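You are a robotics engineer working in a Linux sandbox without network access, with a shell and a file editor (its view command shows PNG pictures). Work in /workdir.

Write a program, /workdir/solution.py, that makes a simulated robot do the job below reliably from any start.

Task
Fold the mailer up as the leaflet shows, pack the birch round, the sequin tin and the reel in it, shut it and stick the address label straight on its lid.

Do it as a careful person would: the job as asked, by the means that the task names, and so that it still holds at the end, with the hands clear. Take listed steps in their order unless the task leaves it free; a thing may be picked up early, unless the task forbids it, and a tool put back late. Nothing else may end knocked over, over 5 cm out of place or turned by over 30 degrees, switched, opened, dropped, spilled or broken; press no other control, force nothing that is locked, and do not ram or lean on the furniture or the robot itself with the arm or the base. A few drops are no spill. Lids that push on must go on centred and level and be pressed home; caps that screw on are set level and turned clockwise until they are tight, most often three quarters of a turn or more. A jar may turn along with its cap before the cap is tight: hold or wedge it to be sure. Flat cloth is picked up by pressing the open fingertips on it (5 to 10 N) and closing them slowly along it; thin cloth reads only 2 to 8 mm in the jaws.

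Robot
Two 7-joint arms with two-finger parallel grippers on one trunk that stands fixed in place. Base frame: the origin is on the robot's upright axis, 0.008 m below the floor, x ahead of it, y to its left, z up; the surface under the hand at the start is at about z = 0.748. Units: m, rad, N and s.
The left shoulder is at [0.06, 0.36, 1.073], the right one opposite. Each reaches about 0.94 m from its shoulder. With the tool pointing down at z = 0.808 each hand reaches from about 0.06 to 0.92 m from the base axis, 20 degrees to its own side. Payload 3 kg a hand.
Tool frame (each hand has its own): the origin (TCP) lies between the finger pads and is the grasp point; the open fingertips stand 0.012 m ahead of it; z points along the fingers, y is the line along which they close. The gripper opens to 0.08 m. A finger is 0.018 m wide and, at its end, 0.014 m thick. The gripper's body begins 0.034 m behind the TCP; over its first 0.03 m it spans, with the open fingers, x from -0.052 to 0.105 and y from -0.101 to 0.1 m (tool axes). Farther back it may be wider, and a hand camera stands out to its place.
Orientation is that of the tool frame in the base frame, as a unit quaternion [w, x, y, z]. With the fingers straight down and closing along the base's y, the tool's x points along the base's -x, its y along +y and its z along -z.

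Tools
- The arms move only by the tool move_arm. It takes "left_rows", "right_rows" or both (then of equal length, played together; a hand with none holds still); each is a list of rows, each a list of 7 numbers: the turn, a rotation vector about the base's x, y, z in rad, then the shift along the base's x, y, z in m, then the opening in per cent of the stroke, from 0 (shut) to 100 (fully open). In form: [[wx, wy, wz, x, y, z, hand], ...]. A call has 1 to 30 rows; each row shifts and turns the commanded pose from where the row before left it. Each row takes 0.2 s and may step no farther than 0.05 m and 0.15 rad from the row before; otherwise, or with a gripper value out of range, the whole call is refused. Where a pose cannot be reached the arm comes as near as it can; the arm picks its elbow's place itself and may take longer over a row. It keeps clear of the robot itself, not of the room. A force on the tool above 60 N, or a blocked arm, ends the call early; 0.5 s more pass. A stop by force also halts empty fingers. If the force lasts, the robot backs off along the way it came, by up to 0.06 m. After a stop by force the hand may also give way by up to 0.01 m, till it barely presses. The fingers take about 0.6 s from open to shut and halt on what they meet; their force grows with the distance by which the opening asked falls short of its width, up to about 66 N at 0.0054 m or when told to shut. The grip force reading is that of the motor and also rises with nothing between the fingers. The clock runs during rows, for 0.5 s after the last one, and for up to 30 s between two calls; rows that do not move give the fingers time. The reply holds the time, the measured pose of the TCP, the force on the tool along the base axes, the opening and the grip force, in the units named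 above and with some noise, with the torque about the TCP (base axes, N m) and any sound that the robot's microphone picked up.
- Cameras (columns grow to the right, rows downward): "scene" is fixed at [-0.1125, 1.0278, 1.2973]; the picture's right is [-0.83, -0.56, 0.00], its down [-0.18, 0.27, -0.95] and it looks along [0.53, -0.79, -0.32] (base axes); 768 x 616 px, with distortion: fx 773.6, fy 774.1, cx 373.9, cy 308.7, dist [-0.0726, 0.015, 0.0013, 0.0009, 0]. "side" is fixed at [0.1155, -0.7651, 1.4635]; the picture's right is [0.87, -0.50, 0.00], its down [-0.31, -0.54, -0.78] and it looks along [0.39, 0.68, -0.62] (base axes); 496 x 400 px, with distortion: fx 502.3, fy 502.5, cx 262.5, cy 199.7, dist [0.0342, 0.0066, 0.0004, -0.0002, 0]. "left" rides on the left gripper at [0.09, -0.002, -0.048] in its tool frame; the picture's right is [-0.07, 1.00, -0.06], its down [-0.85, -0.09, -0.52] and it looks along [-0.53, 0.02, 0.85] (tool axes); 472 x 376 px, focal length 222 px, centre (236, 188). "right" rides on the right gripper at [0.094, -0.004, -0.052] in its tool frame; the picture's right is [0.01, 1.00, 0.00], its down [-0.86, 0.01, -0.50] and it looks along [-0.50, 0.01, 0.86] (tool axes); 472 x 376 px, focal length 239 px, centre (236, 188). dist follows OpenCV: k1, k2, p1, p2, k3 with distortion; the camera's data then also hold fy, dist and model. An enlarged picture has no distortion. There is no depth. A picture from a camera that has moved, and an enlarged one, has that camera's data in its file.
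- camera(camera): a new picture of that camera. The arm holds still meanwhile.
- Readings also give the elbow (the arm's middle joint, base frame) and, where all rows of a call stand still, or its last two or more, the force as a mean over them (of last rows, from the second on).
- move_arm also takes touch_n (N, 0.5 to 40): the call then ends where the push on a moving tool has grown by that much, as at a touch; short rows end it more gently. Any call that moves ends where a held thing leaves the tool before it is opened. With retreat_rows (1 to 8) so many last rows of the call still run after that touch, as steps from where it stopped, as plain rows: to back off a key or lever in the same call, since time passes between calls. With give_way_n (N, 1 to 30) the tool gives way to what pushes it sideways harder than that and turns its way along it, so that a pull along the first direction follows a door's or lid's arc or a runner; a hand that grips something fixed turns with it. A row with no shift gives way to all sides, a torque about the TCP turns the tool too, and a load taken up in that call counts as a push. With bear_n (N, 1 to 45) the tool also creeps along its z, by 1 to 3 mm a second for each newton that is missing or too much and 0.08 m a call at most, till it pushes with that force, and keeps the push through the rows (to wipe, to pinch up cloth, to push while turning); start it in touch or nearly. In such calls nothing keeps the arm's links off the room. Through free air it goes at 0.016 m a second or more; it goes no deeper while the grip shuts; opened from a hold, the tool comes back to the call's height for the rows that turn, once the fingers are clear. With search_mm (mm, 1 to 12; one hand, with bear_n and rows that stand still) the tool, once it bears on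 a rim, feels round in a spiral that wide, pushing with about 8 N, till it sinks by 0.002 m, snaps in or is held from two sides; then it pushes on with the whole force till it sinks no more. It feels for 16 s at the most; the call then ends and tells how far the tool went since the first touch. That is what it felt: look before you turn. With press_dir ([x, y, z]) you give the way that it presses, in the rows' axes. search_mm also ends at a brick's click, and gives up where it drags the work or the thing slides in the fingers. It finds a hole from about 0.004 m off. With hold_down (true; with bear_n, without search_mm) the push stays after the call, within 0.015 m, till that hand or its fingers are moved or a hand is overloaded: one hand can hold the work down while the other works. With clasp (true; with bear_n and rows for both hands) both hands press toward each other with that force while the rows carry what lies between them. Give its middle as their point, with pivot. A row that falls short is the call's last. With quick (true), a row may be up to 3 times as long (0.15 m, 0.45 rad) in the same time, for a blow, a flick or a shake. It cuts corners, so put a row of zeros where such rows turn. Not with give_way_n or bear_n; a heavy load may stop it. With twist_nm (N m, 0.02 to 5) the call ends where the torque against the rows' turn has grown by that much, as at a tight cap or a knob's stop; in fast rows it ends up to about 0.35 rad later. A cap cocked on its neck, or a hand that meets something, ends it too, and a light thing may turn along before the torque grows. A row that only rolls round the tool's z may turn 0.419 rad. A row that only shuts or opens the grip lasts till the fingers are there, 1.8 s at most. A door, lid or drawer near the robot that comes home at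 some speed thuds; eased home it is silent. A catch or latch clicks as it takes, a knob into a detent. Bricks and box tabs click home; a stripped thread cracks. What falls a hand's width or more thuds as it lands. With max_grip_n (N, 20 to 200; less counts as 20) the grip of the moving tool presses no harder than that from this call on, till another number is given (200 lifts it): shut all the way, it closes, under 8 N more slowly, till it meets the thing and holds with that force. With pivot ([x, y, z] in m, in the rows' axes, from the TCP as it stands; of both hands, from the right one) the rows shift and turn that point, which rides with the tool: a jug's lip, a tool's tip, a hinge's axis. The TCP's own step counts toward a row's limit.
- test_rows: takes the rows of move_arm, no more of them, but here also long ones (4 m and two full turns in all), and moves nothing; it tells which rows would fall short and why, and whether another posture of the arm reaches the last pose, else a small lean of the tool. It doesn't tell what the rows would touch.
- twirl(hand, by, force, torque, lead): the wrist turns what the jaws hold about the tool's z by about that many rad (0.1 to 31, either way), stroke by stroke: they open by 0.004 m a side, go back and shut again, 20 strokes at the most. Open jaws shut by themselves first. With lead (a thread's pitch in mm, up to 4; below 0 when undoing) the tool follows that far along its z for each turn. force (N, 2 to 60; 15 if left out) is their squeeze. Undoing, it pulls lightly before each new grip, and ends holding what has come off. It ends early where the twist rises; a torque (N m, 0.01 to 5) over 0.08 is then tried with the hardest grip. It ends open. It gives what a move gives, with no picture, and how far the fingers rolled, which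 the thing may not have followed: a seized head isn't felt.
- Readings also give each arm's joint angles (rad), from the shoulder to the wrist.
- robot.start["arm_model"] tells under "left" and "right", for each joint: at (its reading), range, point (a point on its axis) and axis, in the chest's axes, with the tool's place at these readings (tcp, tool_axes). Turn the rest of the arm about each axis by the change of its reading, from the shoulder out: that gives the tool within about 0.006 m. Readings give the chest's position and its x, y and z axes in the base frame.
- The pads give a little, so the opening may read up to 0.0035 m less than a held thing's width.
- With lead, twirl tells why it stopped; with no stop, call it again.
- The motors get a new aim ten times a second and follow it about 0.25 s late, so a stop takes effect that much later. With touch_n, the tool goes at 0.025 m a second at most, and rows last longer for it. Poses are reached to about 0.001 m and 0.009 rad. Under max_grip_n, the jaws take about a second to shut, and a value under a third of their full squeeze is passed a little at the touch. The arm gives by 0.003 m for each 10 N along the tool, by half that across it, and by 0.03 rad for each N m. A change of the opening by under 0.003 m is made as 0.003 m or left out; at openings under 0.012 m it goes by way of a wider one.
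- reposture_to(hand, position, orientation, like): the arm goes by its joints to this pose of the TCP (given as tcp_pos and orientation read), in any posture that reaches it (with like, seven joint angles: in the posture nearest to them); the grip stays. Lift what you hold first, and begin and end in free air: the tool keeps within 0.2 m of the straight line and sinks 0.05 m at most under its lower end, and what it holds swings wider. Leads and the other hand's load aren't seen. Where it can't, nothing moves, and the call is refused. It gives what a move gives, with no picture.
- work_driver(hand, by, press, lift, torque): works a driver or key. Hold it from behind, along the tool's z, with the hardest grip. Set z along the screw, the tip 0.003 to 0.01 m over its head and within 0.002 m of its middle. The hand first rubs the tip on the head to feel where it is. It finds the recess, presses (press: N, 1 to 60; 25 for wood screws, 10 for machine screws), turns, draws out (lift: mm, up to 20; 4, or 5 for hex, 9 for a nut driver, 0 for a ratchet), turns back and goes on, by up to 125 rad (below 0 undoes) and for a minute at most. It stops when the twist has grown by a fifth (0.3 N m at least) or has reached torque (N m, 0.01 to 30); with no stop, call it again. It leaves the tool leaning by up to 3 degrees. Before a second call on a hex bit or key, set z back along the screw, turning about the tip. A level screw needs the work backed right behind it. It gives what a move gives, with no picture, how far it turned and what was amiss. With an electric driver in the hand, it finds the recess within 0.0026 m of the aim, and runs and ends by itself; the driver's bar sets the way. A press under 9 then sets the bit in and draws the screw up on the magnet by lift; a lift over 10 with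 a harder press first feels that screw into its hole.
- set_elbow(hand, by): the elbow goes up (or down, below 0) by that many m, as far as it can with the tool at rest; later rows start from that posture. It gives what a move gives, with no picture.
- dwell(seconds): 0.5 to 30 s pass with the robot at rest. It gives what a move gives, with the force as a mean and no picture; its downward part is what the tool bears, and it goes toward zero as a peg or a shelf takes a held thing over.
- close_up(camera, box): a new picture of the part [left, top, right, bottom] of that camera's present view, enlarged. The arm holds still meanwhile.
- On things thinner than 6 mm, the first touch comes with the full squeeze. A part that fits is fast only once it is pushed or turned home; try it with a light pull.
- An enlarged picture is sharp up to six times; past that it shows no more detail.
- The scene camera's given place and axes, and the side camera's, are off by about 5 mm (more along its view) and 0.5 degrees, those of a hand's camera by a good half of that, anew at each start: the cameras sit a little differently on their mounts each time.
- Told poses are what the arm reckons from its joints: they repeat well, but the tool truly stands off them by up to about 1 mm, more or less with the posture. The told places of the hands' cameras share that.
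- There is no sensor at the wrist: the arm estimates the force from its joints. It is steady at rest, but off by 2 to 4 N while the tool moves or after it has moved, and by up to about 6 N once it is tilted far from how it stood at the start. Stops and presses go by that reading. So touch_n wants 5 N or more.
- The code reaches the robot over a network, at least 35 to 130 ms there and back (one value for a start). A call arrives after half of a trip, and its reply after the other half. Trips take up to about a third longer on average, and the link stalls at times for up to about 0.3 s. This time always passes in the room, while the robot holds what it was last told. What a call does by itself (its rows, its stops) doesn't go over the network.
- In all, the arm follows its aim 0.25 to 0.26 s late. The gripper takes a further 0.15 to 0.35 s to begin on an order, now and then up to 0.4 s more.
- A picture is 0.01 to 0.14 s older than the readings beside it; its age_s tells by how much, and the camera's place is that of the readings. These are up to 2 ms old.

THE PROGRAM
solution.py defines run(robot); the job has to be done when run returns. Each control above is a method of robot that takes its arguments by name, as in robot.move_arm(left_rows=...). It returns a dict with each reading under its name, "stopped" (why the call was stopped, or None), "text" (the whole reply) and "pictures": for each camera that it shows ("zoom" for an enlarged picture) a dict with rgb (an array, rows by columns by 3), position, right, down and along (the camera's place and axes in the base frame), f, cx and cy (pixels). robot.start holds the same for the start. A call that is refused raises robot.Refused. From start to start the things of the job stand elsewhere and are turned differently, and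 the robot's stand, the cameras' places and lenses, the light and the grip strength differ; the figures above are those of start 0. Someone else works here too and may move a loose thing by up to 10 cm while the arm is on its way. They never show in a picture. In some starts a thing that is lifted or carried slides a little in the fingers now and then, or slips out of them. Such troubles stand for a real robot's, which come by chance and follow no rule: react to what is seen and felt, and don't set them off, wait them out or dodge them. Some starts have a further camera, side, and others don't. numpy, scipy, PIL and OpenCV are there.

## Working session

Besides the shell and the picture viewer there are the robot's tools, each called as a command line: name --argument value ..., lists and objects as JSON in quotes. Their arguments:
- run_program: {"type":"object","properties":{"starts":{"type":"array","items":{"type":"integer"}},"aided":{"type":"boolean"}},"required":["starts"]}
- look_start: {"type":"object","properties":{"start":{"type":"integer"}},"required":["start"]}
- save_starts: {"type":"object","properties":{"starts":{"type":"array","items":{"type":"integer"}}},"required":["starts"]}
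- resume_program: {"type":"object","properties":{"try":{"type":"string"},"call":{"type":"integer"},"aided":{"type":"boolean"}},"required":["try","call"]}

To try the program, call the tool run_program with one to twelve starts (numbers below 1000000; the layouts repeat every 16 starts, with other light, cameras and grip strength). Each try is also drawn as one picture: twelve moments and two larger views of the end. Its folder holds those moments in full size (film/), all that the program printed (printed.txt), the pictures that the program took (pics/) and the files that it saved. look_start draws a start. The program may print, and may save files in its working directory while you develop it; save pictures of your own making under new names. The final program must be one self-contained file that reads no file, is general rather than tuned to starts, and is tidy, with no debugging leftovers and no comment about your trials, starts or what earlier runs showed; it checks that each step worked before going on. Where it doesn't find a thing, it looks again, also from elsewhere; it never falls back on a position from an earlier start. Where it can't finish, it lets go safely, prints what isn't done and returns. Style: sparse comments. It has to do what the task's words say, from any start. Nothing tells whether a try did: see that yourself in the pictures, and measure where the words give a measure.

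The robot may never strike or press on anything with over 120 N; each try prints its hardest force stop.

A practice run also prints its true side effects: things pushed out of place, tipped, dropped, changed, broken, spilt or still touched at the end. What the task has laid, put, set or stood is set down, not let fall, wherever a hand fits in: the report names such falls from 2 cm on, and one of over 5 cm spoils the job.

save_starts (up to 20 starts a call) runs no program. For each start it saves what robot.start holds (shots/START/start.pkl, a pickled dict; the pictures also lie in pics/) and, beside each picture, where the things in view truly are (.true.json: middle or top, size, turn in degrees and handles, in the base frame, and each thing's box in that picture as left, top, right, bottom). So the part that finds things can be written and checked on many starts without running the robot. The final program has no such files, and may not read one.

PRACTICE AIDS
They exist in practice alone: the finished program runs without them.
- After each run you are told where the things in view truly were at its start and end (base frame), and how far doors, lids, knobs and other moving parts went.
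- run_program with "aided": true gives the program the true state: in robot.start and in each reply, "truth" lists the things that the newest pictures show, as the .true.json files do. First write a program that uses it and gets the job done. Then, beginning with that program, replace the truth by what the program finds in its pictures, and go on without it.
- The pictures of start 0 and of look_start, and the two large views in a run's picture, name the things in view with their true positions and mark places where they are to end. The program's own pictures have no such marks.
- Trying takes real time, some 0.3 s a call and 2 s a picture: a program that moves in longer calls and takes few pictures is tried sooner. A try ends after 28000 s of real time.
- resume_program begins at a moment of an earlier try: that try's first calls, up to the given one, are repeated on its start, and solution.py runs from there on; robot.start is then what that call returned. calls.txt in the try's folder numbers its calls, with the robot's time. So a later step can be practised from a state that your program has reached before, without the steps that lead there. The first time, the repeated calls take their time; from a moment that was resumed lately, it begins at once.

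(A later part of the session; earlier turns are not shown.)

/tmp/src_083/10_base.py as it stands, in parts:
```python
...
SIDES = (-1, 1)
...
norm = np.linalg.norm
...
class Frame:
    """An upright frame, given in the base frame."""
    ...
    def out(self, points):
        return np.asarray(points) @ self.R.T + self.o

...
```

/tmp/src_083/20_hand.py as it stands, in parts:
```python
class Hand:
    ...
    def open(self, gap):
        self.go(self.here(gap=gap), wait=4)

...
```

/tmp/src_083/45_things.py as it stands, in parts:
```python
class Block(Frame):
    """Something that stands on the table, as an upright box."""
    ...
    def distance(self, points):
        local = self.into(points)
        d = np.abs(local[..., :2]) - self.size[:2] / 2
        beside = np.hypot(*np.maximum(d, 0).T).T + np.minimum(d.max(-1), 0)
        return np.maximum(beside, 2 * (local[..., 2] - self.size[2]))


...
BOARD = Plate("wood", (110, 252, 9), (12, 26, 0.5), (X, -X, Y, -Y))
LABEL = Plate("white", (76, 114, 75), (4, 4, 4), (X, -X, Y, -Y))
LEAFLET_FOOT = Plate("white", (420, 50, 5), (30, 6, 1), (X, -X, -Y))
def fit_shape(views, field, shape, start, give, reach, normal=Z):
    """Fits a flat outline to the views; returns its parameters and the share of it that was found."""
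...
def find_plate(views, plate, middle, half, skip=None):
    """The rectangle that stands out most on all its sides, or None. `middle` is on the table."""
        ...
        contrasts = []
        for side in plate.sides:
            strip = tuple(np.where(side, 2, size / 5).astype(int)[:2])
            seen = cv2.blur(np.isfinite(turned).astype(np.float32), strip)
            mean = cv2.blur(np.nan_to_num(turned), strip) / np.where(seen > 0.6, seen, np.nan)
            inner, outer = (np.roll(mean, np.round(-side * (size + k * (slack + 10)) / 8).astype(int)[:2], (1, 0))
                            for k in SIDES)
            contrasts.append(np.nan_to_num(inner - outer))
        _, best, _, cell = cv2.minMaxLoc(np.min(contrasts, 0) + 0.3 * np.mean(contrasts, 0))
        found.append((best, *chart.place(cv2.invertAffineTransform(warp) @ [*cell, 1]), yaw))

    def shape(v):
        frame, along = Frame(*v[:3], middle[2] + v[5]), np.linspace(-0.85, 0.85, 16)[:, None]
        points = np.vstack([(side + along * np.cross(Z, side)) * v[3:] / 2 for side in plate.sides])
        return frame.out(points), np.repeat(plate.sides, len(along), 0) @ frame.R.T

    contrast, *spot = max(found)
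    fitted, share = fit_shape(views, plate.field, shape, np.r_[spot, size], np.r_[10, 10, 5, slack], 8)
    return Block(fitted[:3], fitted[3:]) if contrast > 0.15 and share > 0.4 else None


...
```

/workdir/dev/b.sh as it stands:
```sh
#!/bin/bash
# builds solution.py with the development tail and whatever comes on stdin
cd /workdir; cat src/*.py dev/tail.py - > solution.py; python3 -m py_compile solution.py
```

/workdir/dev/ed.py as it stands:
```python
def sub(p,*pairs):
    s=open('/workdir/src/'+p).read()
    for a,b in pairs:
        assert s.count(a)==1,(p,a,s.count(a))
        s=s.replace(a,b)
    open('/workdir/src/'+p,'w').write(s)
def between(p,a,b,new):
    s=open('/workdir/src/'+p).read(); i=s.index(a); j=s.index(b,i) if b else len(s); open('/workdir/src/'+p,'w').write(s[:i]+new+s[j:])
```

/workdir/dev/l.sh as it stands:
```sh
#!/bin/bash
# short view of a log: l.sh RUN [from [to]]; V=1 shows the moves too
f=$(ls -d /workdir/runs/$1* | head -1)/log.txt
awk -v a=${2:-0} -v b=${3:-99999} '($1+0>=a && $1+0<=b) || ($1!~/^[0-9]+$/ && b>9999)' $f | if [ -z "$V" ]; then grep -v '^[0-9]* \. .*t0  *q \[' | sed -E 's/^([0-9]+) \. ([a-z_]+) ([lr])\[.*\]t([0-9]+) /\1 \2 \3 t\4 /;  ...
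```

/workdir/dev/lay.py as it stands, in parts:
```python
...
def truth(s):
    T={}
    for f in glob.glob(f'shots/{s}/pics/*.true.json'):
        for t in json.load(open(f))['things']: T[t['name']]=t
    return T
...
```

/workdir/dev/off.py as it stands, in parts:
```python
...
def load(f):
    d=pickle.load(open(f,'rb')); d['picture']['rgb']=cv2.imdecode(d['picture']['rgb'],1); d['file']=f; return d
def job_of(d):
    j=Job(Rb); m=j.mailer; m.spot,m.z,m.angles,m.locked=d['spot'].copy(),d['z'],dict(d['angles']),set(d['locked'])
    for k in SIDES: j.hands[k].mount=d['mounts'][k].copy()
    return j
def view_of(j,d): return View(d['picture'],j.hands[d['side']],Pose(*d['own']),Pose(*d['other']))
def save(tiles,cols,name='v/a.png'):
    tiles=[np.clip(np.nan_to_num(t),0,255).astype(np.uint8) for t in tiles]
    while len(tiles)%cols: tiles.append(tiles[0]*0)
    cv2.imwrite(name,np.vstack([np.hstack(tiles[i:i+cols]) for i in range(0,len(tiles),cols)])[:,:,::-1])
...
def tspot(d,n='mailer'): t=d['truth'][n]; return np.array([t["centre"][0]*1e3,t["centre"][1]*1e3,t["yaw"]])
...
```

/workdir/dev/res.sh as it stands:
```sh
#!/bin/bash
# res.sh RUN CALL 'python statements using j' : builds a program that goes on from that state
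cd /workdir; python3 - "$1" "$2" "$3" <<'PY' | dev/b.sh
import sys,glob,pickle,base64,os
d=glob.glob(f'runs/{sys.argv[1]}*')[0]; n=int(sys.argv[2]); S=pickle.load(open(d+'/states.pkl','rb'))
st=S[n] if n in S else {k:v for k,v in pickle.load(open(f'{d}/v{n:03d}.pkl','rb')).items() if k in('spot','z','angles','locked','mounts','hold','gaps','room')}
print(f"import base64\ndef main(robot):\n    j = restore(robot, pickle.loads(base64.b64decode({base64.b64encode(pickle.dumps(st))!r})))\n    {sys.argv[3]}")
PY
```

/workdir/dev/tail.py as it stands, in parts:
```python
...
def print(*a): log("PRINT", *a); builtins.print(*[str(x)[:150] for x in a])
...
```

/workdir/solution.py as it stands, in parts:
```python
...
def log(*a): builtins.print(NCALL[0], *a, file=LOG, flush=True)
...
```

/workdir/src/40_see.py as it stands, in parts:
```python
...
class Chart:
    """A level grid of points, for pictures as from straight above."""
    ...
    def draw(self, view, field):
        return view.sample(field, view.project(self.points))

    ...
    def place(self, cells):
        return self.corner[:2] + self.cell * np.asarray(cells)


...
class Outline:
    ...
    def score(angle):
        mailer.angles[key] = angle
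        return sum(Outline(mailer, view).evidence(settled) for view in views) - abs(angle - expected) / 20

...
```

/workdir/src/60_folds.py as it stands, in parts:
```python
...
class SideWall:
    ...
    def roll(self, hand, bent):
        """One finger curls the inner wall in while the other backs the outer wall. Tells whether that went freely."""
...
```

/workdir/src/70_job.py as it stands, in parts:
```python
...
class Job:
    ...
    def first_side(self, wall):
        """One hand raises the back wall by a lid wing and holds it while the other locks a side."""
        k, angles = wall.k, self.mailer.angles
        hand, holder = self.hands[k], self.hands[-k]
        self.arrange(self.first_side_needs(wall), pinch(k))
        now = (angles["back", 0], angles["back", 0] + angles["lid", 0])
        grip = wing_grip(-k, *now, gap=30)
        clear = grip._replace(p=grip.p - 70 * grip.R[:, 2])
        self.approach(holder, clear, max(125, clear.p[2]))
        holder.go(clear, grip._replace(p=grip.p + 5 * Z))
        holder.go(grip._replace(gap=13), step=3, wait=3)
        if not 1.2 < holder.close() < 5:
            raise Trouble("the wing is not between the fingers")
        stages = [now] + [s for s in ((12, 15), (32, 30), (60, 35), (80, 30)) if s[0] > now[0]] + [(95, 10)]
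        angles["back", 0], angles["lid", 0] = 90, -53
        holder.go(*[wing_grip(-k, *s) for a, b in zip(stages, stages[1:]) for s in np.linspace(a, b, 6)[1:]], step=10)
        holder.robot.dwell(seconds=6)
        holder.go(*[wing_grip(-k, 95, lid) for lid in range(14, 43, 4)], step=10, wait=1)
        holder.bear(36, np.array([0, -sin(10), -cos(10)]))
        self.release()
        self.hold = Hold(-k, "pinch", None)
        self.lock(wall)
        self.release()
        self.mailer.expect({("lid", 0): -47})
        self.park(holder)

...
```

resume_program --try "083_start122" --call 462 --aided true

```text
start 122: the program ran to its end; ended at 1118 s after 37 calls; force stops 1, the hardest at 60 N; side effects: none; picture: runs/084_start122/film.png
truly, at the start (base frame, m): mailer middle [0.479, -0.068, 0.743], turned -87.0 degrees; birch round middle [0.449, 0.339, 0.758], turned 166.0 degrees; mailer inside top [0.483, -0.068, 0.745], turned -87.0 degrees; sequin tin middle [0.525, 0.308, 0.758], turned 34.0 degrees; reel middle [0.572, 0.235, 0.759], turned 80.0 degrees; address label middle [0.481, -0.391, 0.817], turned -106.0 degrees; goods board middle [0.512, 0.303, 0.746], turned -132.0 degrees; mailer right back ear middle [0.58, -0.185, 0.743], turned to 0.0 degrees (shut 90.0, open 0.0); label feeder middle [0.506, -0.399, 0.779], turned -106.0 degrees; mailer right lid wing middle [0.676, -0.169, 0.743], turned to 0.0 degrees (shut 90.0, open 0.0); mailer right wall top middle [0.489, -0.238, 0.743], turned to 0.0 degrees (shut 90.0, open 0.0); mailer right inner wall middle [0.491, -0.276, 0.743], turned to 0.0 degrees (shut 90.0, open 0.0); mailer right outer wall middle [0.486, -0.201, 0.743], turned to 0.0 degrees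 (shut 90.0, open 0.0); mailer back wall middle [0.575, -0.062, 0.743], turned to -0.0 degrees (shut 90.0, open 0.0); mailer lid middle [0.669, -0.057, 0.743], turned to 0.0 degrees (shut 90.0, open 0.0); mailer right front ear middle [0.391, -0.196, 0.743], turned to -0.0 degrees (shut 90.0, open 0.0)
truly, at the end (base frame, m): mailer middle [0.462, -0.027, 0.743], turned -95.0 degrees; birch round middle [0.446, 0.018, 0.752], turned 167.0 degrees; mailer inside top [0.466, -0.027, 0.745], turned -95.0 degrees; sequin tin middle [0.432, -0.071, 0.753], turned 33.0 degrees; reel middle [0.475, -0.032, 0.753], turned 81.0 degrees; address label middle [0.481, -0.391, 0.817], turned -106.0 degrees; mailer right wall top middle [0.454, -0.122, 0.812], turned to 88.2 degrees (shut 90.0, open 0.0); mailer lid middle [0.463, -0.027, 0.81], turned to 91.2 degrees (shut 90.0, open 0.0); mailer right lid wing middle [0.456, -0.113, 0.784], turned to 92.5 degrees (shut 90.0, open 0.0); mailer right back ear middle [0.487, -0.125, 0.776], turned to 89.6 degrees (shut 90.0, open 0.0); mailer right inner wall middle [0.454, -0.118, 0.778], turned to 91.2 degrees (shut 90.0, open 0.0); mailer right outer wall middle [0.454, -0.125, 0.778], turned to 89.6 degrees (shut 90.0, open 0.0); mailer back wall middle [0.523, -0.032, 0.778], turned to 91.0 degrees (shut 90.0, open 0.0); mailer right front ear middle [0.42, -0.119, 0.777], turned to 89.5 degrees (shut 90.0, open 0.0); mailer tuck flap middle [0.404, -0.022, 0.776], turned to 88.4 degrees (shut 90.0, open 0.0); mailer front wall middle [0.401, -0.022, 0.777], turned to 89.4 degrees (shut 90.0, open 0.0)
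truly, parts that move: mailer right back ear turns from 90 (shut) to 0 (open) degrees: 0 at the start, 0 to 143.7 on the way, 89.6 at the end; mailer right lid wing turns from 90 (shut) to 0 (open) degrees: 0 at the start, 0 to 156.5 on the way, 92.5 at the end; mailer right wall top turns from 90 (shut) to 0 (open) degrees: 0 at the start, 0 to 88.5 on the way, 88.2 at the end; mailer right inner wall turns from 90 (shut) to 0 (open) degrees: 0 at the start, 0 to 129.5 on the way, 91.2 at the end; mailer right outer wall turns from 90 (shut) to 0 (open) degrees: 0 at the start, 0 to 90.5 on the way, 89.6 at the end; mailer back wall turns from 90 (shut) to 0 (open) degrees: -0 at the start, -0 to 92.2 on the way, 91 at the end; mailer lid turns from 90 (shut) to 0 (open) degrees: 0 at the start, -82.6 to 91.5 on the way, 91.2 at the end; mailer right front ear turns from 90 (shut) to 0 (open) degrees: -0 at the start, -60 to 145.4 on the way, 89.5 at the end
shutting the lid: the lid does not stay shut
```

```bash
cd /workdir && V=1 dev/l.sh 084_start122 | cut -c1-150
```

```text
0 == shutting the lid cpu 1
0 spot [462.1 -26.1 -95.1] 0.06 stay
0 spot [462.1 -26.1 -95.1] 0.03 stay
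1 . travel r[69.8 59.6 199.8] F[-1 -1 1] w80.0 M[461 -26 -95]t0 BW=91 L=52 TF=51 LLW=92 RFE=90 RBE=90 RLW=92 ROW=90 RWT=88 RIW=91
2 fit 0.75 err [0.6 -0.3 0.2] TF:90/51
2 lid None 52.3
2 PRINT shutting the lid: the lid does not stay shut
5 . loosen r[69.7 59.8 199.8] F[-1 -1 1] w80.0 M[461 -26 -95]t0
6 . rise r[69.8 59.7 240.2] F[-1 -3 -1] w80.0 M[461 -26 -95]t0
9 . travel r[399.6 -366.1 240.6] F[0 0 0] w80.0 M[461 -26 -95]t0 LFE=90 LWT=90
10 . travel l[450.7 48.7 259. ] F[1 3 0] w79.6 M[461 -26 -95]t0 LBE=90 LOW=90 LIW=90
12 . travel l[400.6 315.3 240.6] F[0 1 0] w79.6 M[461 -26 -95]t0
13 . travel r[440.7 -101.5 259.5] F[-1 -1 0] w80.0 M[461 -26 -95]t0 FW=91
14 fit 0.60 err [0.2 0.1 -0.1] TF:89/51
14 fit 0.84 err [0.1 -0.1 0. ] 
14 fit 0.83 err [0.1 -0.1 0. ] 
14 spot [461.1 -26.1 -95. ] 0.06 stay
14 spot [461.1 -26.1 -95. ] 0.04 stay
14 spot [461.1 -26.1 -95. ] 0.04 stay
15 . travel r[400.4 -366.9 240.3] F[-1 1 0] w80.0 M[461 -26 -95]t0
16 . travel l[-100.7 -2.5 176.3] F[-2 0 1] w71.8 M[461 -26 -95]t0
17 . travel l[-100.9 -2.4 126.8] F[-2 -1 0] w71.8 M[461 -26 -95]t0
18 fit 0.75 err [0.1 -0.6 -0.1] 
19 . approach l[-101.1 -1.8 127.1] F[-2 -1 2] w71.8 M[461 -26 -95]t0
20 . take l[-101.6 -2. 76.6] F[-1 0 2] w71.8 M[461 -26 -95]t0
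21 . bear l[-101.5 -1.1 69. ] F[-4 -8 36] w71.8 M[462 -26 -95]t0
22 . travel r[9. 18.9 249.9] F[0 -2 1] w80.0 M[462 -26 -95]t0
23 fit 0.88 err [-0.7 -2.3 -0.4] 
24 . approach r[10.2 20.1 250.5] F[-3 -2 0] w80.0 M[462 -26 -95]t0
25 . shut r[10.2 -31.4 166.5] F[0 1 0] w80.0 M[462 -26 -95]t0
26 . shut r[10.3 -32.8 148.7] F[-1 0 1] w80.0 M[462 -26 -95]t0
27 . squeeze r[10. -23.5 114.6] F[1 -6 4] w45.6 M[462 -27 -95]t0 L=58 TF=105
28 . squeeze r[10.2 -31. 94.2] F[0 -3 3] w48.8 M[462 -27 -95]t0 L=68 TF=102
29 . squeeze r[10.6 -30.6 94.5] F[0 -3 3] w55.8 M[462 -27 -95]t0
30 . shut r[10.3 -55.6 81.3] F[-1 0 2] w80.0 M[462 -27 -95]t0 L=84 TF=95
31 . wedge r[10.9 -56. 69.1] F[1 -2 1] w79.6 M[462 -27 -95]t0 L=92 TF=88
32 . wedge r[9.9 -58. 68.5] F[2 2 4] w80.0 M[462 -27 -95]t0
33 . rise r[10.1 -60.8 147.2] F[0 -2 0] w79.6 M[462 -27 -95]t0
34 . rise l[-103.2 -3.4 144. ] F[-3 1 -1] w71.8 M[462 -27 -95]t0
35 . travel l[400.1 312.2 239.4] F[0 1 -1] w71.8 M[462 -27 -95]t0
36 . travel r[70.8 61. 200.5] F[0 0 0] w79.6 M[462 -27 -95]t0
37 fit 0.68 err [0.8 0.1 -0. ] L:85/91
37 lid 92.0 91.2
37 end cpu 31
```

```bash
cd /workdir && dev/res.sh 083_start116 208 "$(cat dev/sides.txt)"
```

```text
(no output)
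```

resume_program --try "083_start116" --call 207 --aided true

```text
start 116: the program ran to its end; ended at 721 s after 75 calls; force stops 0; side effects: post box front is still touched; picture: runs/085_start116/film.png
truly, at the start (base frame, m): mailer middle [0.448, -0.058, 0.734], turned -92.0 degrees; birch round middle [0.649, 0.358, 0.749], turned -47.0 degrees; mailer inside top [0.452, -0.058, 0.736], turned -92.0 degrees; sequin tin middle [0.57, 0.342, 0.75], turned -123.0 degrees; reel middle [0.507, 0.307, 0.75], turned 167.0 degrees; address label middle [0.462, -0.363, 0.808], turned -97.0 degrees; mailer back wall middle [0.544, -0.061, 0.734], turned to -0.0 degrees (shut 90.0, open 0.0); mailer lid middle [0.638, -0.064, 0.734], turned to -0.0 degrees (shut 90.0, open 0.0); mailer right back ear middle [0.538, -0.183, 0.734], turned to 0.0 degrees (shut 90.0, open 0.0); mailer right lid wing middle [0.635, -0.177, 0.734], turned to 0.0 degrees (shut 90.0, open 0.0); mailer right outer wall middle [0.443, -0.19, 0.734], turned to 0.0 degrees (shut 90.0, open 0.0); mailer left back ear middle [0.547, 0.062, 0.734], turned to 0.0 degrees (shut 90.0, open 0.0); mailer tuck flap middle [0.729, -0.067, 0.734], turned to -0.0 degrees (shut 90.0, open 0.0); mailer left lid wing middle [0.642, 0.049, 0.734], turned to 0.0 degrees (shut 90.0, open 0.0); goods board middle [0.588, 0.319, 0.737], turned 117.0 degrees; mailer right wall top middle [0.442, -0.228, 0.734], turned to 0.0 degrees (shut 90.0, open 0.0)
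truly, at the end (base frame, m): mailer middle [0.461, 0.082, 0.735], turned -90.0 degrees; birch round middle [0.649, 0.358, 0.749], turned -47.0 degrees; mailer inside top [0.465, 0.082, 0.736], turned -90.0 degrees; sequin tin middle [0.57, 0.342, 0.75], turned -123.0 degrees; reel middle [0.507, 0.307, 0.75], turned 167.0 degrees; address label middle [0.462, -0.363, 0.808], turned -97.0 degrees; mailer left front ear middle [0.427, 0.177, 0.768], turned to 89.5 degrees (shut 90.0, open 0.0); mailer front wall middle [0.4, 0.082, 0.769], turned to 89.9 degrees (shut 90.0, open 0.0); mailer right wall top middle [0.462, -0.013, 0.804], turned to 88.4 degrees (shut 90.0, open 0.0); mailer left inner wall middle [0.461, 0.174, 0.77], turned to 90.9 degrees (shut 90.0, open 0.0); mailer left wall top middle [0.461, 0.177, 0.804], turned to 88.5 degrees (shut 90.0, open 0.0); mailer left outer wall middle [0.46, 0.181, 0.769], turned to 89.6 degrees (shut 90.0, open 0.0); mailer right inner wall middle [0.462, -0.009, 0.77], turned to 91.0 degrees (shut 90.0, open 0.0); mailer right outer wall middle [0.462, -0.016, 0.769], turned to 89.6 degrees (shut 90.0, open 0.0); mailer left back ear middle [0.495, 0.177, 0.768], turned to 89.5 degrees (shut 90.0, open 0.0); mailer right lid wing middle [0.553, -0.005, 0.862], turned to 89.6 degrees (shut 90.0, open 0.0)
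truly, parts that move: mailer back wall turns from 90 (shut) to 0 (open) degrees: -0 at the start, -0 to 92.2 on the way, 88.9 at the end; mailer lid turns from 90 (shut) to 0 (open) degrees: -0 at the start, -82.6 to 0.7 on the way, -49.8 at the end; mailer right back ear turns from 90 (shut) to 0 (open) degrees: 0 at the start, 0 to 146.3 on the way, 89.5 at the end; mailer right lid wing turns from 90 (shut) to 0 (open) degrees: 0 at the start, 0 to 156.7 on the way, 89.6 at the end; mailer right outer wall turns from 90 (shut) to 0 (open) degrees: 0 at the start, 0 to 90.4 on the way, 89.6 at the end; mailer left back ear turns from 90 (shut) to 0 (open) degrees: 0 at the start, 0 to 145.7 on the way, 89.5 at the end; mailer tuck flap turns from 90 (shut) to 0 (open) degrees: -0 at the start, -0 to 108.8 on the way, 63 at the end; mailer left lid wing turns from 90 (shut) to 0 (open) degrees: 0 at the start, 0 to 157 on the way, 93 at the end
```

```bash
cd /workdir && V=1 dev/l.sh 085_start116 15 90| grep -v "travel\|approach" | cut -c1-150
```

```text
15 . first_side r[87.2 170.1 26.2] F[0 -1 1] w12.7 M[450 -20 -90]t0
16 . close r[87.2 170.2 26.2] F[1 -1 2] w2.7 M[450 -20 -90]t0
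17 . first_side r[88. 93.1 102.4] F[1 4 2] w2.7 M[445 -20 -90]t1 BW=88 L=-82
19 . first_side r[86.8 70. 116.1] F[3 5 2] w2.7 M[447 -20 -90]t0 BW=92 L=-54 RLW=90
20 . bear r[85.9 70.4 114.9] F[8 4 37] w2.7 M[447 -19 -90]t0
21 . loosen l[-61.3 -62. 39. ] F[-2 -1 1] w29.7 M[446 -18 -90]t0
22 . rise l[-61.5 -62. 129.2] F[-2 0 0] w29.7 M[445 -18 -90]t0
23 . rise l[-61.8 -61.8 239.4] F[0 -1 1] w29.7 M[445 -17 -90]t0
26 fit 0.68 err [-0.9 0.5 -0. ] RIW:47/42
28 . sweep l[-251.2 -12.2 24.8] F[-2 0 1] w0.0 M[445 -17 -90]t0
29 . sweep l[-105.6 -12.4 100.8] F[-4 -1 2] w0.0 M[444 -17 -89]t0 LLW=98 LOW=56 LWT=10 LIW=78
31 . sweep l[-217.1 -12.3 95.7] F[-2 1 2] w0.0 M[444 -17 -90]t0 LOW=28 LWT=1 LIW=45
32 . roll l[-234.2 -12.1 98.5] F[-1 1 2] w32.1 M[444 -17 -90]t0
33 . roll l[-99.5 -12.3 77.1] F[-6 0 4] w31.8 M[444 -17 -89]t0 LFE=90 LBE=90 LLW=140 LOW=90 LWT=8 LIW=59
34 . squeeze l[-90.7 -12.1 36.3] F[0 -2 7] w16.4 M[443 -17 -90]t0 LWT=38 LIW=129
35 . squeeze l[-93.6 -12.5 35.8] F[-3 0 7] w8.7 M[443 -18 -90]t0 LWT=59 LIW=121
36 . lock l[-102.4 -12.2 33.5] F[4 2 1] w18.1 M[443 -13 -91]t0
37 . lock l[-102.6 -11.5 25.9] F[5 -3 26] w17.6 M[443 -13 -91]t0 LWT=90 LIW=90 heard: click, click
38 . lock l[-98.2 -12.6 34.8] F[-2 0 1] w17.6 M[443 -13 -91]t0
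39 . lock l[-94.1 -12.5 26.3] F[-3 -2 4] w14.8 M[442 -15 -90]t0
40 . loosen l[-93.4 -12.2 27.4] F[-2 1 1] w19.9 M[442 -15 -90]t0
41 . rise l[-93.9 -11.8 124.8] F[-2 -1 1] w19.9 M[442 -15 -90]t0 LLW=93
42 fit 0.78 err [0.3 1.9 -0.3] RLW:92/89
43 . loosen r[93. 74.8 113.7] F[0 0 1] w29.7 M[436 -19 -90]t0
44 . rise r[92.9 74.6 204.1] F[0 0 1] w29.7 M[436 -19 -90]t0 L=-50
45 . rise r[516.6 -106.6 246.8] F[1 0 0] w29.7 M[436 -19 -90]t0
47 == second side cpu 9
47 spot [460. 80. -90.] 0.00 
47 way 12 0.00
47 way 12 0.00
48 . rise l[-90.5 -10.5 247.1] F[-2 -1 0] w19.9 M[436 -19 -90]t0
51 fit 0.77 err [0. -1.6 0.3] 
53 . pinch_front l[-60.9 -61.6 38.9] F[-3 -1 1] w49.8 M[436 -19 -90]t0
54 . close l[-60.9 -61.5 38.9] F[-2 -1 2] w2.7 M[437 -19 -89]t0
54 way 13 0.00
55 . slide l[398.6 141.1 38.9] F[0 1 1] w2.7 M[460 82 -90]t0
56 . rise r[433.1 -59. 246.6] F[-1 -1 0] w29.7 M[460 82 -90]t0
59 fit 0.76 err [-0.8 -1.7 0.6] RIW:45/42
61 . sweep r[250.9 -12.2 23.9] F[-1 0 0] w0.0 M[460 82 -90]t0
62 . sweep r[105.6 -12. 100.6] F[0 0 1] w0.0 M[460 81 -90]t0 ROW=58 RWT=12 RIW=74
64 . sweep r[218.2 -11.7 94.8] F[0 -1 0] w0.0 M[460 82 -90]t0 ROW=29 RWT=3 RIW=42
65 . roll r[234.7 -11.4 98.4] F[-1 0 -1] w32.1 M[460 82 -90]t0
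66 . roll r[99.5 -11.9 76.7] F[5 0 4] w31.9 M[460 82 -90]t0 RFE=90 RBE=90 ROW=90 RWT=10 RIW=57
67 . squeeze r[91. -11.6 36.1] F[-3 -1 6] w16.2 M[460 81 -90]t0 RWT=39 RIW=128
68 . squeeze r[93.9 -12.1 35.3] F[-2 -1 5] w8.7 M[460 81 -90]t0 RWT=60 RIW=120
69 . lock r[101.3 -13.5 33.6] F[-9 -2 3] w18.3 M[460 78 -91]t0
70 . lock r[101.1 -12.5 26.1] F[-10 -4 24] w17.6 M[460 78 -91]t0 RWT=87 RIW=94 heard: click, click
71 . lock r[98.7 -12.8 33. ] F[-2 -1 -1] w17.8 M[460 80 -90]t0
72 . lock r[91.4 -9.5 25.8] F[1 -2 4] w14.8 M[461 82 -90]t0 RIW=91
73 . loosen r[91.8 -9.7 27.3] F[0 -1 1] w19.7 M[461 82 -90]t0
74 . rise r[91.6 -9.4 125.3] F[-1 1 1] w19.7 M[461 82 -90]t0
75 fit 0.83 err [1. -1.3 0.3] 
75 end cpu 13
```

```bash
cd /workdir && sed -i 's/holder.bear(36, /holder.bear(40, /' src/70_job.py; V=1 dev/l.sh 083_start121 0 66| grep -v "travel\|approach\|rise" | cut -c1-150; python3 - <<'E'
import json; t=json.load(open('/workdir/runs/083_start121/truth.json'))
for n in ('goods board','leaflet','label feeder'): print(t[n])
E
```

```text
0 == finding the things cpu 0
13 . reposture l[400.1 305.7 239.6] F[1 1 2] w79.9 M[561 -32 -112]t0
19 fit 0.94 err [0.2 -0.7 -0.2] 
19 fit 0.93 err [0.1 -0.3 -0.2] 
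19 fit 0.94 err [0.4 -0.8 -0.2] 
19 fit 0.96 err [0.4 -1.2 -0.2] 
19 plate (420, 50, 5) [890.8 94.2 -65.2] [427.4 49.7 5.1]
19 plate (110, 252, 9) [687.1 355.6 -73.4] [105. 250.7 8.9]
19 plate (76, 114, 75) [0.5 -0.4 0.1] [77.7 115.2 75. ]
23 plate (76, 114, 75) [-0.4 -0.3 -0.1] [76.3 114.2 75. ]
28 plate (110, 252, 9) None None
32 plate (110, 252, 9) None None
36 plate (110, 252, 9) None None
36 PRINT finding the things: the board or the label is not seen
59 fit 0.94 err [0.2 -0.6 -0.2] 
59 fit 0.93 err [0.3 -0.3 -0.2] 
59 fit 0.94 err [0.3 -0.6 -0.2] 
59 fit 0.97 err [0.2 -1. -0.2] 
59 plate (420, 50, 5) [890.9 95.6 -65.3] [429.1 49.6 4.7]
59 plate (110, 252, 9) [689.5 356. -73.4] [104.1 249.6 8.8]
59 plate (76, 114, 75) [0.5 0.2 0.1] [77.3 115. 75.3]
63 plate (76, 114, 75) [-0.4 -0.4 -0. ] [76. 113.7 76.1]
65 . reposture r[399.9 -372.7 239.8] F[-2 -1 2] w79.9 M[561 -32 -112]t0
{'name': 'goods board', 'centre': [0.566, 0.321, 0.748], 'size': [0.104, 0.247, 0.009], 'yaw': -73.0, 'tilt': 0, 'foot_top_z': [0.743, 0.753]}
{'name': 'leaflet', 'centre': [0.959, 0.126, 0.876], 'size': [0.42, 0.193, 0.265], 'yaw': -65.0, 'tilt': 0, 'foot_top_z': [0.743, 1.009]}
{'name': 'label feeder', 'centre': [0.62, -0.391, 0.781], 'size': [0.12, 0.118, 0.075], 'yaw': -68.0, 'tilt': 0, 'foot_top_z': [0.743, 0.818]}
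```

```bash
cd /workdir && V=1 dev/l.sh 083_start121 66 75| grep plate; cat > /tmp/a.py <<'E'
exec(open('dev/off.py').read())
fs=sorted(glob.glob('runs/083_start121/v0[0-2]*.pkl')); print([f[-7:-4] for f in fs])
D=[load(f) for f in fs]; j=job_of(D[-1]); V=[view_of(j,d) for d in D]
T=[]
ch=Chart(np.array([620,300,j.mailer.z+9]),300,1.5)
for vs in (V[:8],V[10:12]):
    L=np.ma.masked_invalid([ch.draw(v,v.rgb) for v in vs]); T.append(np.ma.median(L,0).filled(0))
    L=np.ma.masked_invalid([ch.draw(v,v.wood) for v in vs]); w=np.ma.median(L,0).filled(np.nan); print(np.nanpercentile(w,[5,50,95])); T.append(np.dstack([(w-3.5)*100]*3))
save(T,2)
E
python3 /tmp/a.py
```

```text
69 plate (110, 252, 9) None None
73 plate (110, 252, 9) None None
['002', '004', '007', '009', '011', '015', '017', '019', '021', '023', '026', '028']
[4.5 4.8 5.5]
[4.4 4.7 5.5]
```

View /workdir/v/a.png

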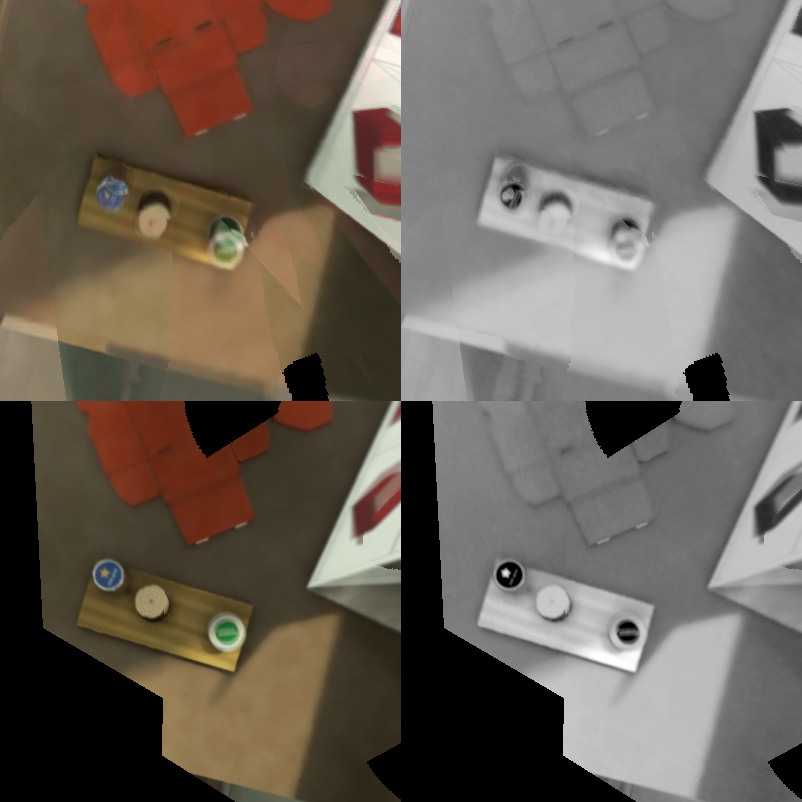

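```bash
cd /workdir && nproc; V=1 dev/l.sh 083_start121 74 80| grep plate; cat > /tmp/a.py <<'E'
exec(open('dev/off.py').read())
seen={}
for r in sorted(glob.glob('runs/*')):
    fs=sorted(glob.glob(r+'/v0[0-4]*.pkl'))
    if len(fs)<12: continue
    try:
        D=[pickle.load(open(f,'rb')) for f in fs[:12]]
        ok=all('look_around' in d['who'] for d in D[:8]) and all('inspect' in d['who'] for d in D[8:12])
    except Exception as e: ok=False
    if ok and 'goods board' in json.load(open(r+'/truth.json')): seen[r.split('start')[1]]=fs[:12]
print(len(seen),list(seen)); json.dump(seen,open('dev/surveys.json','w'))
E
python3 /tmp/a.py
```

```text
2
77 plate (110, 252, 9) [566.6 320. -73.5] [104.1 247.3 8.7]
25 ['10', '100', '101', '102', '103', '96', '97', '98', '99', '105', '107', '108', '109', '110', '111', '112', '113', '114', '116', '119', '121', '122', '123', '124', '125']
```

```bash
cd /workdir && cat > dev/tb.py <<'E'
exec(open('dev/off.py').read())
S=json.load(open('dev/surveys.json'))
def cands(picture,chart,plate):
    size, slack, centre = np.array(plate.size), np.array(plate.slack), (len(picture) - 1) / 2
    found = []
    for yaw in range(-180, 0, 3):
        warp = cv2.getRotationMatrix2D((centre, centre), yaw, 1)
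        turned = cv2.warpAffine(picture, warp, picture.shape, borderValue=np.nan)
        contrasts = []
        for side in plate.sides:
            strip = tuple(np.where(side, 2, size / 5).astype(int)[:2])
            seen = cv2.blur(np.isfinite(turned).astype(np.float32), strip)
            mean = cv2.blur(np.nan_to_num(turned), strip) / np.where(seen > 0.6, seen, np.nan)
            inner, outer = (np.roll(mean, np.round(-side * (size + k * (slack + 10)) / 8).astype(int)[:2], (1, 0)) for k in SIDES)
            contrasts.append(np.nan_to_num(inner - outer))
        sc=np.min(contrasts, 0) + 0.3 * np.mean(contrasts, 0)
        for _ in range(2):
            _, best, _, cell = cv2.minMaxLoc(sc); cv2.circle(sc,cell,10,-9,-1)
            found.append((best, *chart.place(cv2.invertAffineTransform(warp) @ [*cell, 1]), yaw))
    return np.array(found)
for s,fs in S.items():
    D=[load(f) for f in fs]; j=job_of(D[-1]); V=[view_of(j,d) for d in D[:8]]
    T=json.load(open(os.path.dirname(fs[0])+'/truth.json')); t=T['goods board']; c=np.array(t['centre'][:2])*1e3
    middle=np.array([600,j.mailer.spot[1],j.mailer.z]); chart=Chart(middle+9*Z,700,4)
    lf=T['leaflet']; F=Frame(*np.array(lf['centre'][:2])*1e3,lf['yaw']); skip=Block((*F.out(325*Y)[:2],lf['yaw']),(460,840,0))
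    tones=np.array([chart.draw(v,v.tone) for v in V]); tones[:,skip.distance(chart.points*[1,1,0])<=0]=np.nan
    m=np.minimum(tones[...,0],tones[...,1]); ch=m-tones[...,2]; o=''
    for wb,wc in ((1,1.5),(0.5,2),(0.25,2.2),(0,2.5)):
        pic=np.ma.median(np.ma.masked_invalid(wb*m+wc*ch),0).filled(np.nan).astype(np.float32)
        f=cands(pic,chart,BOARD); d=norm(f[:,1:3]-c,axis=1)
        o+=f" | {f[d<25,0].max(initial=0):.2f} {f[d>=35,0].max():.2f}"
    print(s,o,flush=True)
E
time python3 dev/tb.py
```

```text
Traceback (most recent call last):
  File "/workdir/dev/tb.py", line 25, in <module>
    lf=T['leaflet']; F=Frame(*np.array(lf['centre'][:2])*1e3,lf['yaw']); skip=Block((*F.out(325*Y)[:2],lf['yaw']),(460,840,0))
       ~^^^^^^^^^^^
KeyError: 'leaflet'

real	0m0.811s
user	0m0.838s
sys	0m0.135s
```

```bash
cd /workdir && sed -i "s/^    lf=T\['leaflet'\].*/    foot=find_plate(V,LEAFLET_FOOT,middle,700); skip=Block((*foot.out(400*Y)[:2],foot.spot[2]),(460,840,0))/" dev/tb.py && time python3 dev/tb.py
```

```text
Traceback (most recent call last):
  File "/workdir/dev/tb.py", line 25, in <module>
    foot=find_plate(V,LEAFLET_FOOT,middle,700); skip=Block((*foot.out(400*Y)[:2],foot.spot[2]),(460,840,0))
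                                                             ^^^^^^^^
AttributeError: 'NoneType' object has no attribute 'out'

real	0m1.319s
user	0m1.367s
sys	0m0.159s
```

```bash
cd /workdir && python3 - <<'E'
import json; S=json.load(open('dev/surveys.json')); print({k:v[0][5:8] for k,v in S.items()})
E
sed -i "s/^    foot=find_plate(V,LEAFLET_FOOT,middle,700); /    foot=find_plate(V,LEAFLET_FOOT,middle,700)\n    if not foot: print(s,'no foot'); continue\n    /" dev/tb.py && time python3 dev/tb.py
```

```text
{'10': '058', '100': '063', '101': '080', '102': '082', '103': '071', '96': '063', '97': '063', '98': '063', '99': '082', '105': '071', '107': '076', '108': '076', '109': '076', '110': '082', '111': '080', '112': '083', '113': '083', '114': '083', '116': '083', '119': '083', '121': '083', '122': '083', '123': '083', '124': '083', '125': '083'}
10 no foot
100  | 0.73 0.46 | 0.53 0.35 | 0.46 0.24 | 0.40 0.25
101  | 1.02 0.55 | 1.06 0.48 | 1.07 0.47 | 1.12 0.49
102  | 0.59 0.38 | 0.61 0.27 | 0.62 0.21 | 0.68 0.25
103  | 0.42 0.31 | 0.30 0.27 | 0.26 0.26 | 0.17 0.25
96  | 1.01 0.43 | 0.79 0.39 | 0.65 0.35 | 0.53 0.35
97  | 0.69 0.39 | 0.53 0.29 | 0.43 0.27 | 0.35 0.29
98  | 0.51 0.37 | 0.29 0.26 | 0.20 0.21 | 0.13 0.17
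99  | 0.77 0.44 | 0.63 0.35 | 0.55 0.33 | 0.48 0.34
105  | 1.02 0.28 | 0.75 0.29 | 0.62 0.30 | 0.52 0.32
107  | 0.89 0.41 | 0.68 0.26 | 0.56 0.17 | 0.56 0.20
108  | 0.82 0.31 | 0.57 0.28 | 0.45 0.26 | 0.34 0.25
109  | 0.50 0.56 | 0.28 0.32 | 0.17 0.23 | 0.00 0.19
110  | 0.92 0.36 | 0.67 0.38 | 0.52 0.37 | 0.43 0.37
111  | 0.56 0.36 | 0.33 0.22 | 0.21 0.20 | 0.00 0.23
112  | 1.02 0.40 | 0.76 0.30 | 0.62 0.25 | 0.49 0.21
113  | 0.87 0.37 | 0.61 0.26 | 0.48 0.26 | 0.32 0.24
114  | 0.74 0.39 | 0.57 0.33 | 0.48 0.29 | 0.39 0.27
116  | 0.78 0.36 | 0.63 0.29 | 0.57 0.24 | 0.55 0.24
119  | 0.42 0.30 | 0.36 0.20 | 0.31 0.19 | 0.28 0.20
121  | 0.24 0.36 | 0.21 0.32 | 0.21 0.30 | 0.23 0.24
122  | 0.68 0.37 | 0.53 0.29 | 0.44 0.28 | 0.37 0.28
123  | 0.81 0.48 | 0.54 0.38 | 0.41 0.33 | 0.36 0.33
124  | 0.62 0.33 | 0.40 0.21 | 0.27 0.19 | 0.15 0.23
125  | 0.95 0.39 | 0.83 0.27 | 0.73 0.23 | 0.66 0.20
real	0m54.058s
user	0m54.711s
sys	0m2.210s
```

```bash
cd /workdir && cat > /tmp/e.py <<'E'
exec(open('dev/ed.py').read())
sub('45_things.py',
('''        _, best, _, cell = cv2.minMaxLoc(np.min(contrasts, 0) + 0.3 * np.mean(contrasts, 0))
        found.append((best, *chart.place(cv2.invertAffineTransform(warp) @ [*cell, 1]), yaw))
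''','''        score = np.min(contrasts, 0) + 0.3 * np.mean(contrasts, 0)
        for row, column in np.argwhere((score > 0.15) & (score == ndimage.maximum_filter(score, 15))):
            found.append((score[row, column], *chart.place(cv2.invertAffineTransform(warp) @ [column, row, 1]), yaw))
'''),
('''    contrast, *spot = max(found)
    fitted, share = fit_shape(views, plate.field, shape, np.r_[spot, size], np.r_[10, 10, 5, slack], 8)
    return Block(fitted[:3], fitted[3:]) if contrast > 0.15 and share > 0.4 else None
''','''    fits = []
    while found and len(fits) < 10:
        contrast, *spot = max(found)
        found = [other for other in found if norm(np.subtract(other[1:3], spot[:2])) > 30]
        fitted, share = fit_shape(views, plate.field, shape, np.r_[spot, size], np.r_[10, 10, 5, slack], 8)
        fits.append((share + contrast / 4, Block(fitted[:3], fitted[3:]) if share > 0.4 else None))
        DBG.append((contrast, share, fitted))
    return max(fits, key=lambda fit: fit[0])[1] if fits else None
'''))
E
python3 /tmp/e.py; cat > dev/tb.py <<'E'
exec(open('dev/off.py').read())
S=json.load(open('dev/surveys.json')); S.pop('10')
def show(c):
    a=[(k,s) for k,s,f in DBG if norm(f[:2]-c)<20] or [(0,0)]; b=[(k,s) for k,s,f in DBG if norm(f[:2]-c)>=20] or [(0,0)]
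    r=[i for i,(k,s,f) in enumerate(DBG) if norm(f[:2]-c)<20][:1]
    DBG.clear(); key=lambda x:x[1]+x[0]/4
    return " | %s %.2f %.2f / %.2f %.2f"%(r,*max(a,key=key),*max(b,key=key))
DBG=[]
for s,fs in S.items():
    D=[load(f) for f in fs]; j=job_of(D[-1]); V=[view_of(j,d) for d in D]
    T=json.load(open(os.path.dirname(fs[0])+'/truth.json')); c=np.array(T['goods board']['centre'][:2])*1e3
    middle=np.array([600,j.mailer.spot[1],j.mailer.z]); t0=time.time()
    foot=find_plate(V[:8],LEAFLET_FOOT,middle,700); o=show(foot.spot[:2]); skip=Block((*foot.out(400*Y)[:2],foot.spot[2]),(460,840,0))
    if 'leaflet' in T: o+=' e%.0f'%norm(foot.out(75*Y)[:2]-np.array(T['leaflet']['centre'][:2])*1e3)
    find_plate(V[:8],BOARD,middle,700,skip); o+=show(c)
    find_plate(V[:8],LABEL,middle,700,skip); o+=show(tspot(D[-1],'address label')[:2])
    print(s,o,round(time.time()-t0,1),flush=True)
E
time python3 dev/tb.py
```

```text
100  | [0] 0.93 0.63 / 0.61 0.37 | [0] 0.73 0.79 / 0.39 0.45 | [0] 0.96 0.94 / 0.27 0.21 5.4
101  | [0] 1.45 0.67 / 0.48 0.46 e2 | [0] 1.02 0.83 / 0.41 0.42 | [0] 1.08 0.93 / 0.20 0.54 5.2
102  | [0] 1.41 0.61 / 0.42 0.45 | [0] 0.58 0.85 / 0.38 0.34 | [0] 1.17 0.93 / 0.19 0.27 5.2
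103  | [0] 0.99 0.66 / 0.41 0.45 | [1] 0.32 0.16 / 0.57 0.66 | [0] 0.72 0.94 / 0.17 0.30 4.8
96  | [0] 1.53 0.48 / 0.54 0.49 | [0] 1.01 0.80 / 0.33 0.45 | [0] 0.99 0.87 / 0.18 0.47 5.7
97  | [0] 1.28 0.60 / 0.43 0.57 | [0] 0.69 0.81 / 0.39 0.55 | [0] 0.93 0.93 / 0.31 0.18 5.1
98  | [0] 0.84 0.56 / 0.62 0.37 | [0] 0.51 0.83 / 0.36 0.48 | [0] 0.84 0.89 / 0.19 0.27 4.8
99  | [0] 1.32 0.52 / 0.76 0.30 | [0] 0.77 0.72 / 0.24 0.23 | [0] 0.97 0.95 / 0.16 0.22 4.9
105  | [0] 1.59 0.69 / 0.50 0.37 | [0] 1.01 0.79 / 0.28 0.44 | [0] 1.06 0.95 / 0.23 0.26 5.6
107  | [0] 0.93 0.67 / 0.60 0.33 | [0] 0.89 0.88 / 0.22 0.52 | [0] 0.98 0.91 / 0.16 0.54 5.1
108  | [0] 1.19 0.60 / 0.49 0.40 | [0] 0.82 0.82 / 0.25 0.40 | [0] 0.81 0.94 / 0.20 0.31 6.0
109  | [4] 0.49 0.80 / 0.98 0.64 | [] 0.00 0.00 / 0.42 0.45 | [0] 1.29 0.91 / 0.25 0.32 5.5
110  | [0] 1.51 0.62 / 0.82 0.47 e5 | [0] 0.92 0.76 / 0.33 0.48 | [0] 0.95 0.88 / 0.20 0.28 5.9
111  | [0] 1.39 0.65 / 0.55 0.57 | [0] 0.56 0.84 / 0.27 0.27 | [0] 1.23 0.89 / 0.17 0.66 5.5
112  | [0] 1.28 0.58 / 0.50 0.28 | [0] 1.02 0.88 / 0.32 0.38 | [0] 0.86 0.88 / 0.16 0.25 4.8
113  | [0] 1.54 0.54 / 0.47 0.69 | [0] 0.87 0.75 / 0.32 0.48 | [0] 0.70 0.97 / 0.19 0.64 5.3
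114  | [0] 1.26 0.60 / 0.49 0.64 | [0] 0.73 0.80 / 0.34 0.50 | [0] 1.08 0.94 / 0.18 0.61 4.7
116  | [0] 1.19 0.55 / 0.47 0.53 | [0] 0.78 0.73 / 0.29 0.45 | [0] 0.62 0.92 / 0.19 0.39 5.6
119  | [0] 1.45 0.67 / 0.53 0.35 | [0] 0.43 0.60 / 0.24 0.31 | [0] 0.84 0.91 / 0.18 0.45 6.3
121  | [0] 1.53 0.66 / 0.79 0.44 e0 | [4] 0.24 0.77 / 0.36 0.51 | [0] 1.10 0.89 / 0.25 0.33 6.0
122  | [0] 1.40 0.54 / 0.39 0.40 | [0] 0.68 0.83 / 0.37 0.26 | [0] 0.87 0.93 / 0.16 0.19 4.6
123  | [0] 1.10 0.62 / 0.62 0.42 | [0] 0.81 0.84 / 0.48 0.52 | [0] 0.99 0.92 / 0.17 0.48 5.6
124  | [0] 1.20 0.57 / 0.48 0.42 | [0] 0.62 0.83 / 0.29 0.41 | [0] 0.65 0.93 / 0.24 0.24 5.3
125  | [0] 1.24 0.61 / 0.41 0.74 | [0] 0.95 0.82 / 0.24 0.40 | [0] 0.92 0.92 / 0.17 0.26 5.7
real	2m18.160s
user	2m18.700s
sys	0m1.148s
```

```bash
cd /workdir && sed -i 's|share + contrast / 4|share + 0.75 * contrast|' src/45_things.py && sed -i "s|x\[0\]/4|x[0]*.75|; s|for s,fs in S.items():|for s,fs in [(k,S[k]) for k in sys.argv[1:] or S]:|" dev/tb.py && python3 dev/tb.py 109 121 103; grep -h MOVED runs/071_start103/log.txt | head -3; for r in 071_start103 083_start119; do python3 -c "
import json; print(json.load(open('runs/$r/truth.json'))['goods board'])"; done; grep "plate (110" runs/071_start103/log.txt
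```

```text
109  | [0] 0.98 0.64 / 0.49 0.80 | [1] 0.50 0.83 / 0.56 0.40 | [0] 1.29 0.91 / 0.25 0.47 5.4
121  | [0] 1.53 0.66 / 0.79 0.44 e0 | [4] 0.24 0.77 / 0.36 0.51 | [0] 1.10 0.89 / 0.25 0.33 5.6
103  | [0] 0.99 0.66 / 0.41 0.45 | [1] 0.32 0.16 / 0.57 0.66 | [0] 0.72 0.94 / 0.17 0.30 4.7
152 MOVED goods board [0.572, 0.185, 0.739] [0.573, 0.198, 0.739]
{'name': 'goods board', 'centre': [0.573, 0.198, 0.739], 'size': [0.102, 0.267, 0.009], 'yaw': 95.0, 'tilt': 0, 'foot_top_z': [0.734, 0.744]}
{'name': 'goods board', 'centre': [0.572, 0.185, 0.739], 'size': [0.102, 0.267, 0.009], 'yaw': 100.0, 'tilt': 0, 'foot_top_z': [0.734, 0.744]}
19   plate (110, 252, 9) [594.5 188.2 -80.4] [101.6 221.1   8.9]
28   plate (110, 252, 9) [588.2 187.8 -80.2] [101.4 234.5   8.7]
```

```bash
cd /workdir && sed -i '/DBG.append/d' src/45_things.py && dev/b.sh </dev/null && grep -c DBG solution.py; cat > /tmp/a.py <<'E'
exec(open('dev/off.py').read())
fs=json.load(open('dev/surveys.json'))['121']; D=[load(f) for f in fs]; j=job_of(D[-1]); V=[view_of(j,d) for d in D]
b=find_plate(V[:8]+V[10:],BOARD,np.array([566,320,j.mailer.z]),300); print(b.spot,b.size)
import re
for f in sorted(glob.glob('runs/083*/log.txt')):
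    o=''
    for m in list(re.finditer(r'^(\d+) +plate \(76, 114, 75\) None',open(f).read(),re.M)):
        d=load(f[:-7]+f'v{int(m[1]):03d}.pkl'); j=job_of(d); fe=d['room'][1]['feeder'][0]
        r=find_plate([view_of(j,d)],LABEL,np.array([*fe[:2],d['z']]),110); o+=str(r and r.spot-fe)
    print(f,o)
E
python3 /tmp/a.py
```

```text
0
[566.5 320.3 -73.4] [104.3 247.1   8.5]
runs/083_start112/log.txt 
runs/083_start113/log.txt 
runs/083_start114/log.txt 
runs/083_start116/log.txt 
runs/083_start119/log.txt 
runs/083_start121/log.txt 
runs/083_start122/log.txt 
runs/083_start123/log.txt 
runs/083_start124/log.txt None
runs/083_start125/log.txt 
```

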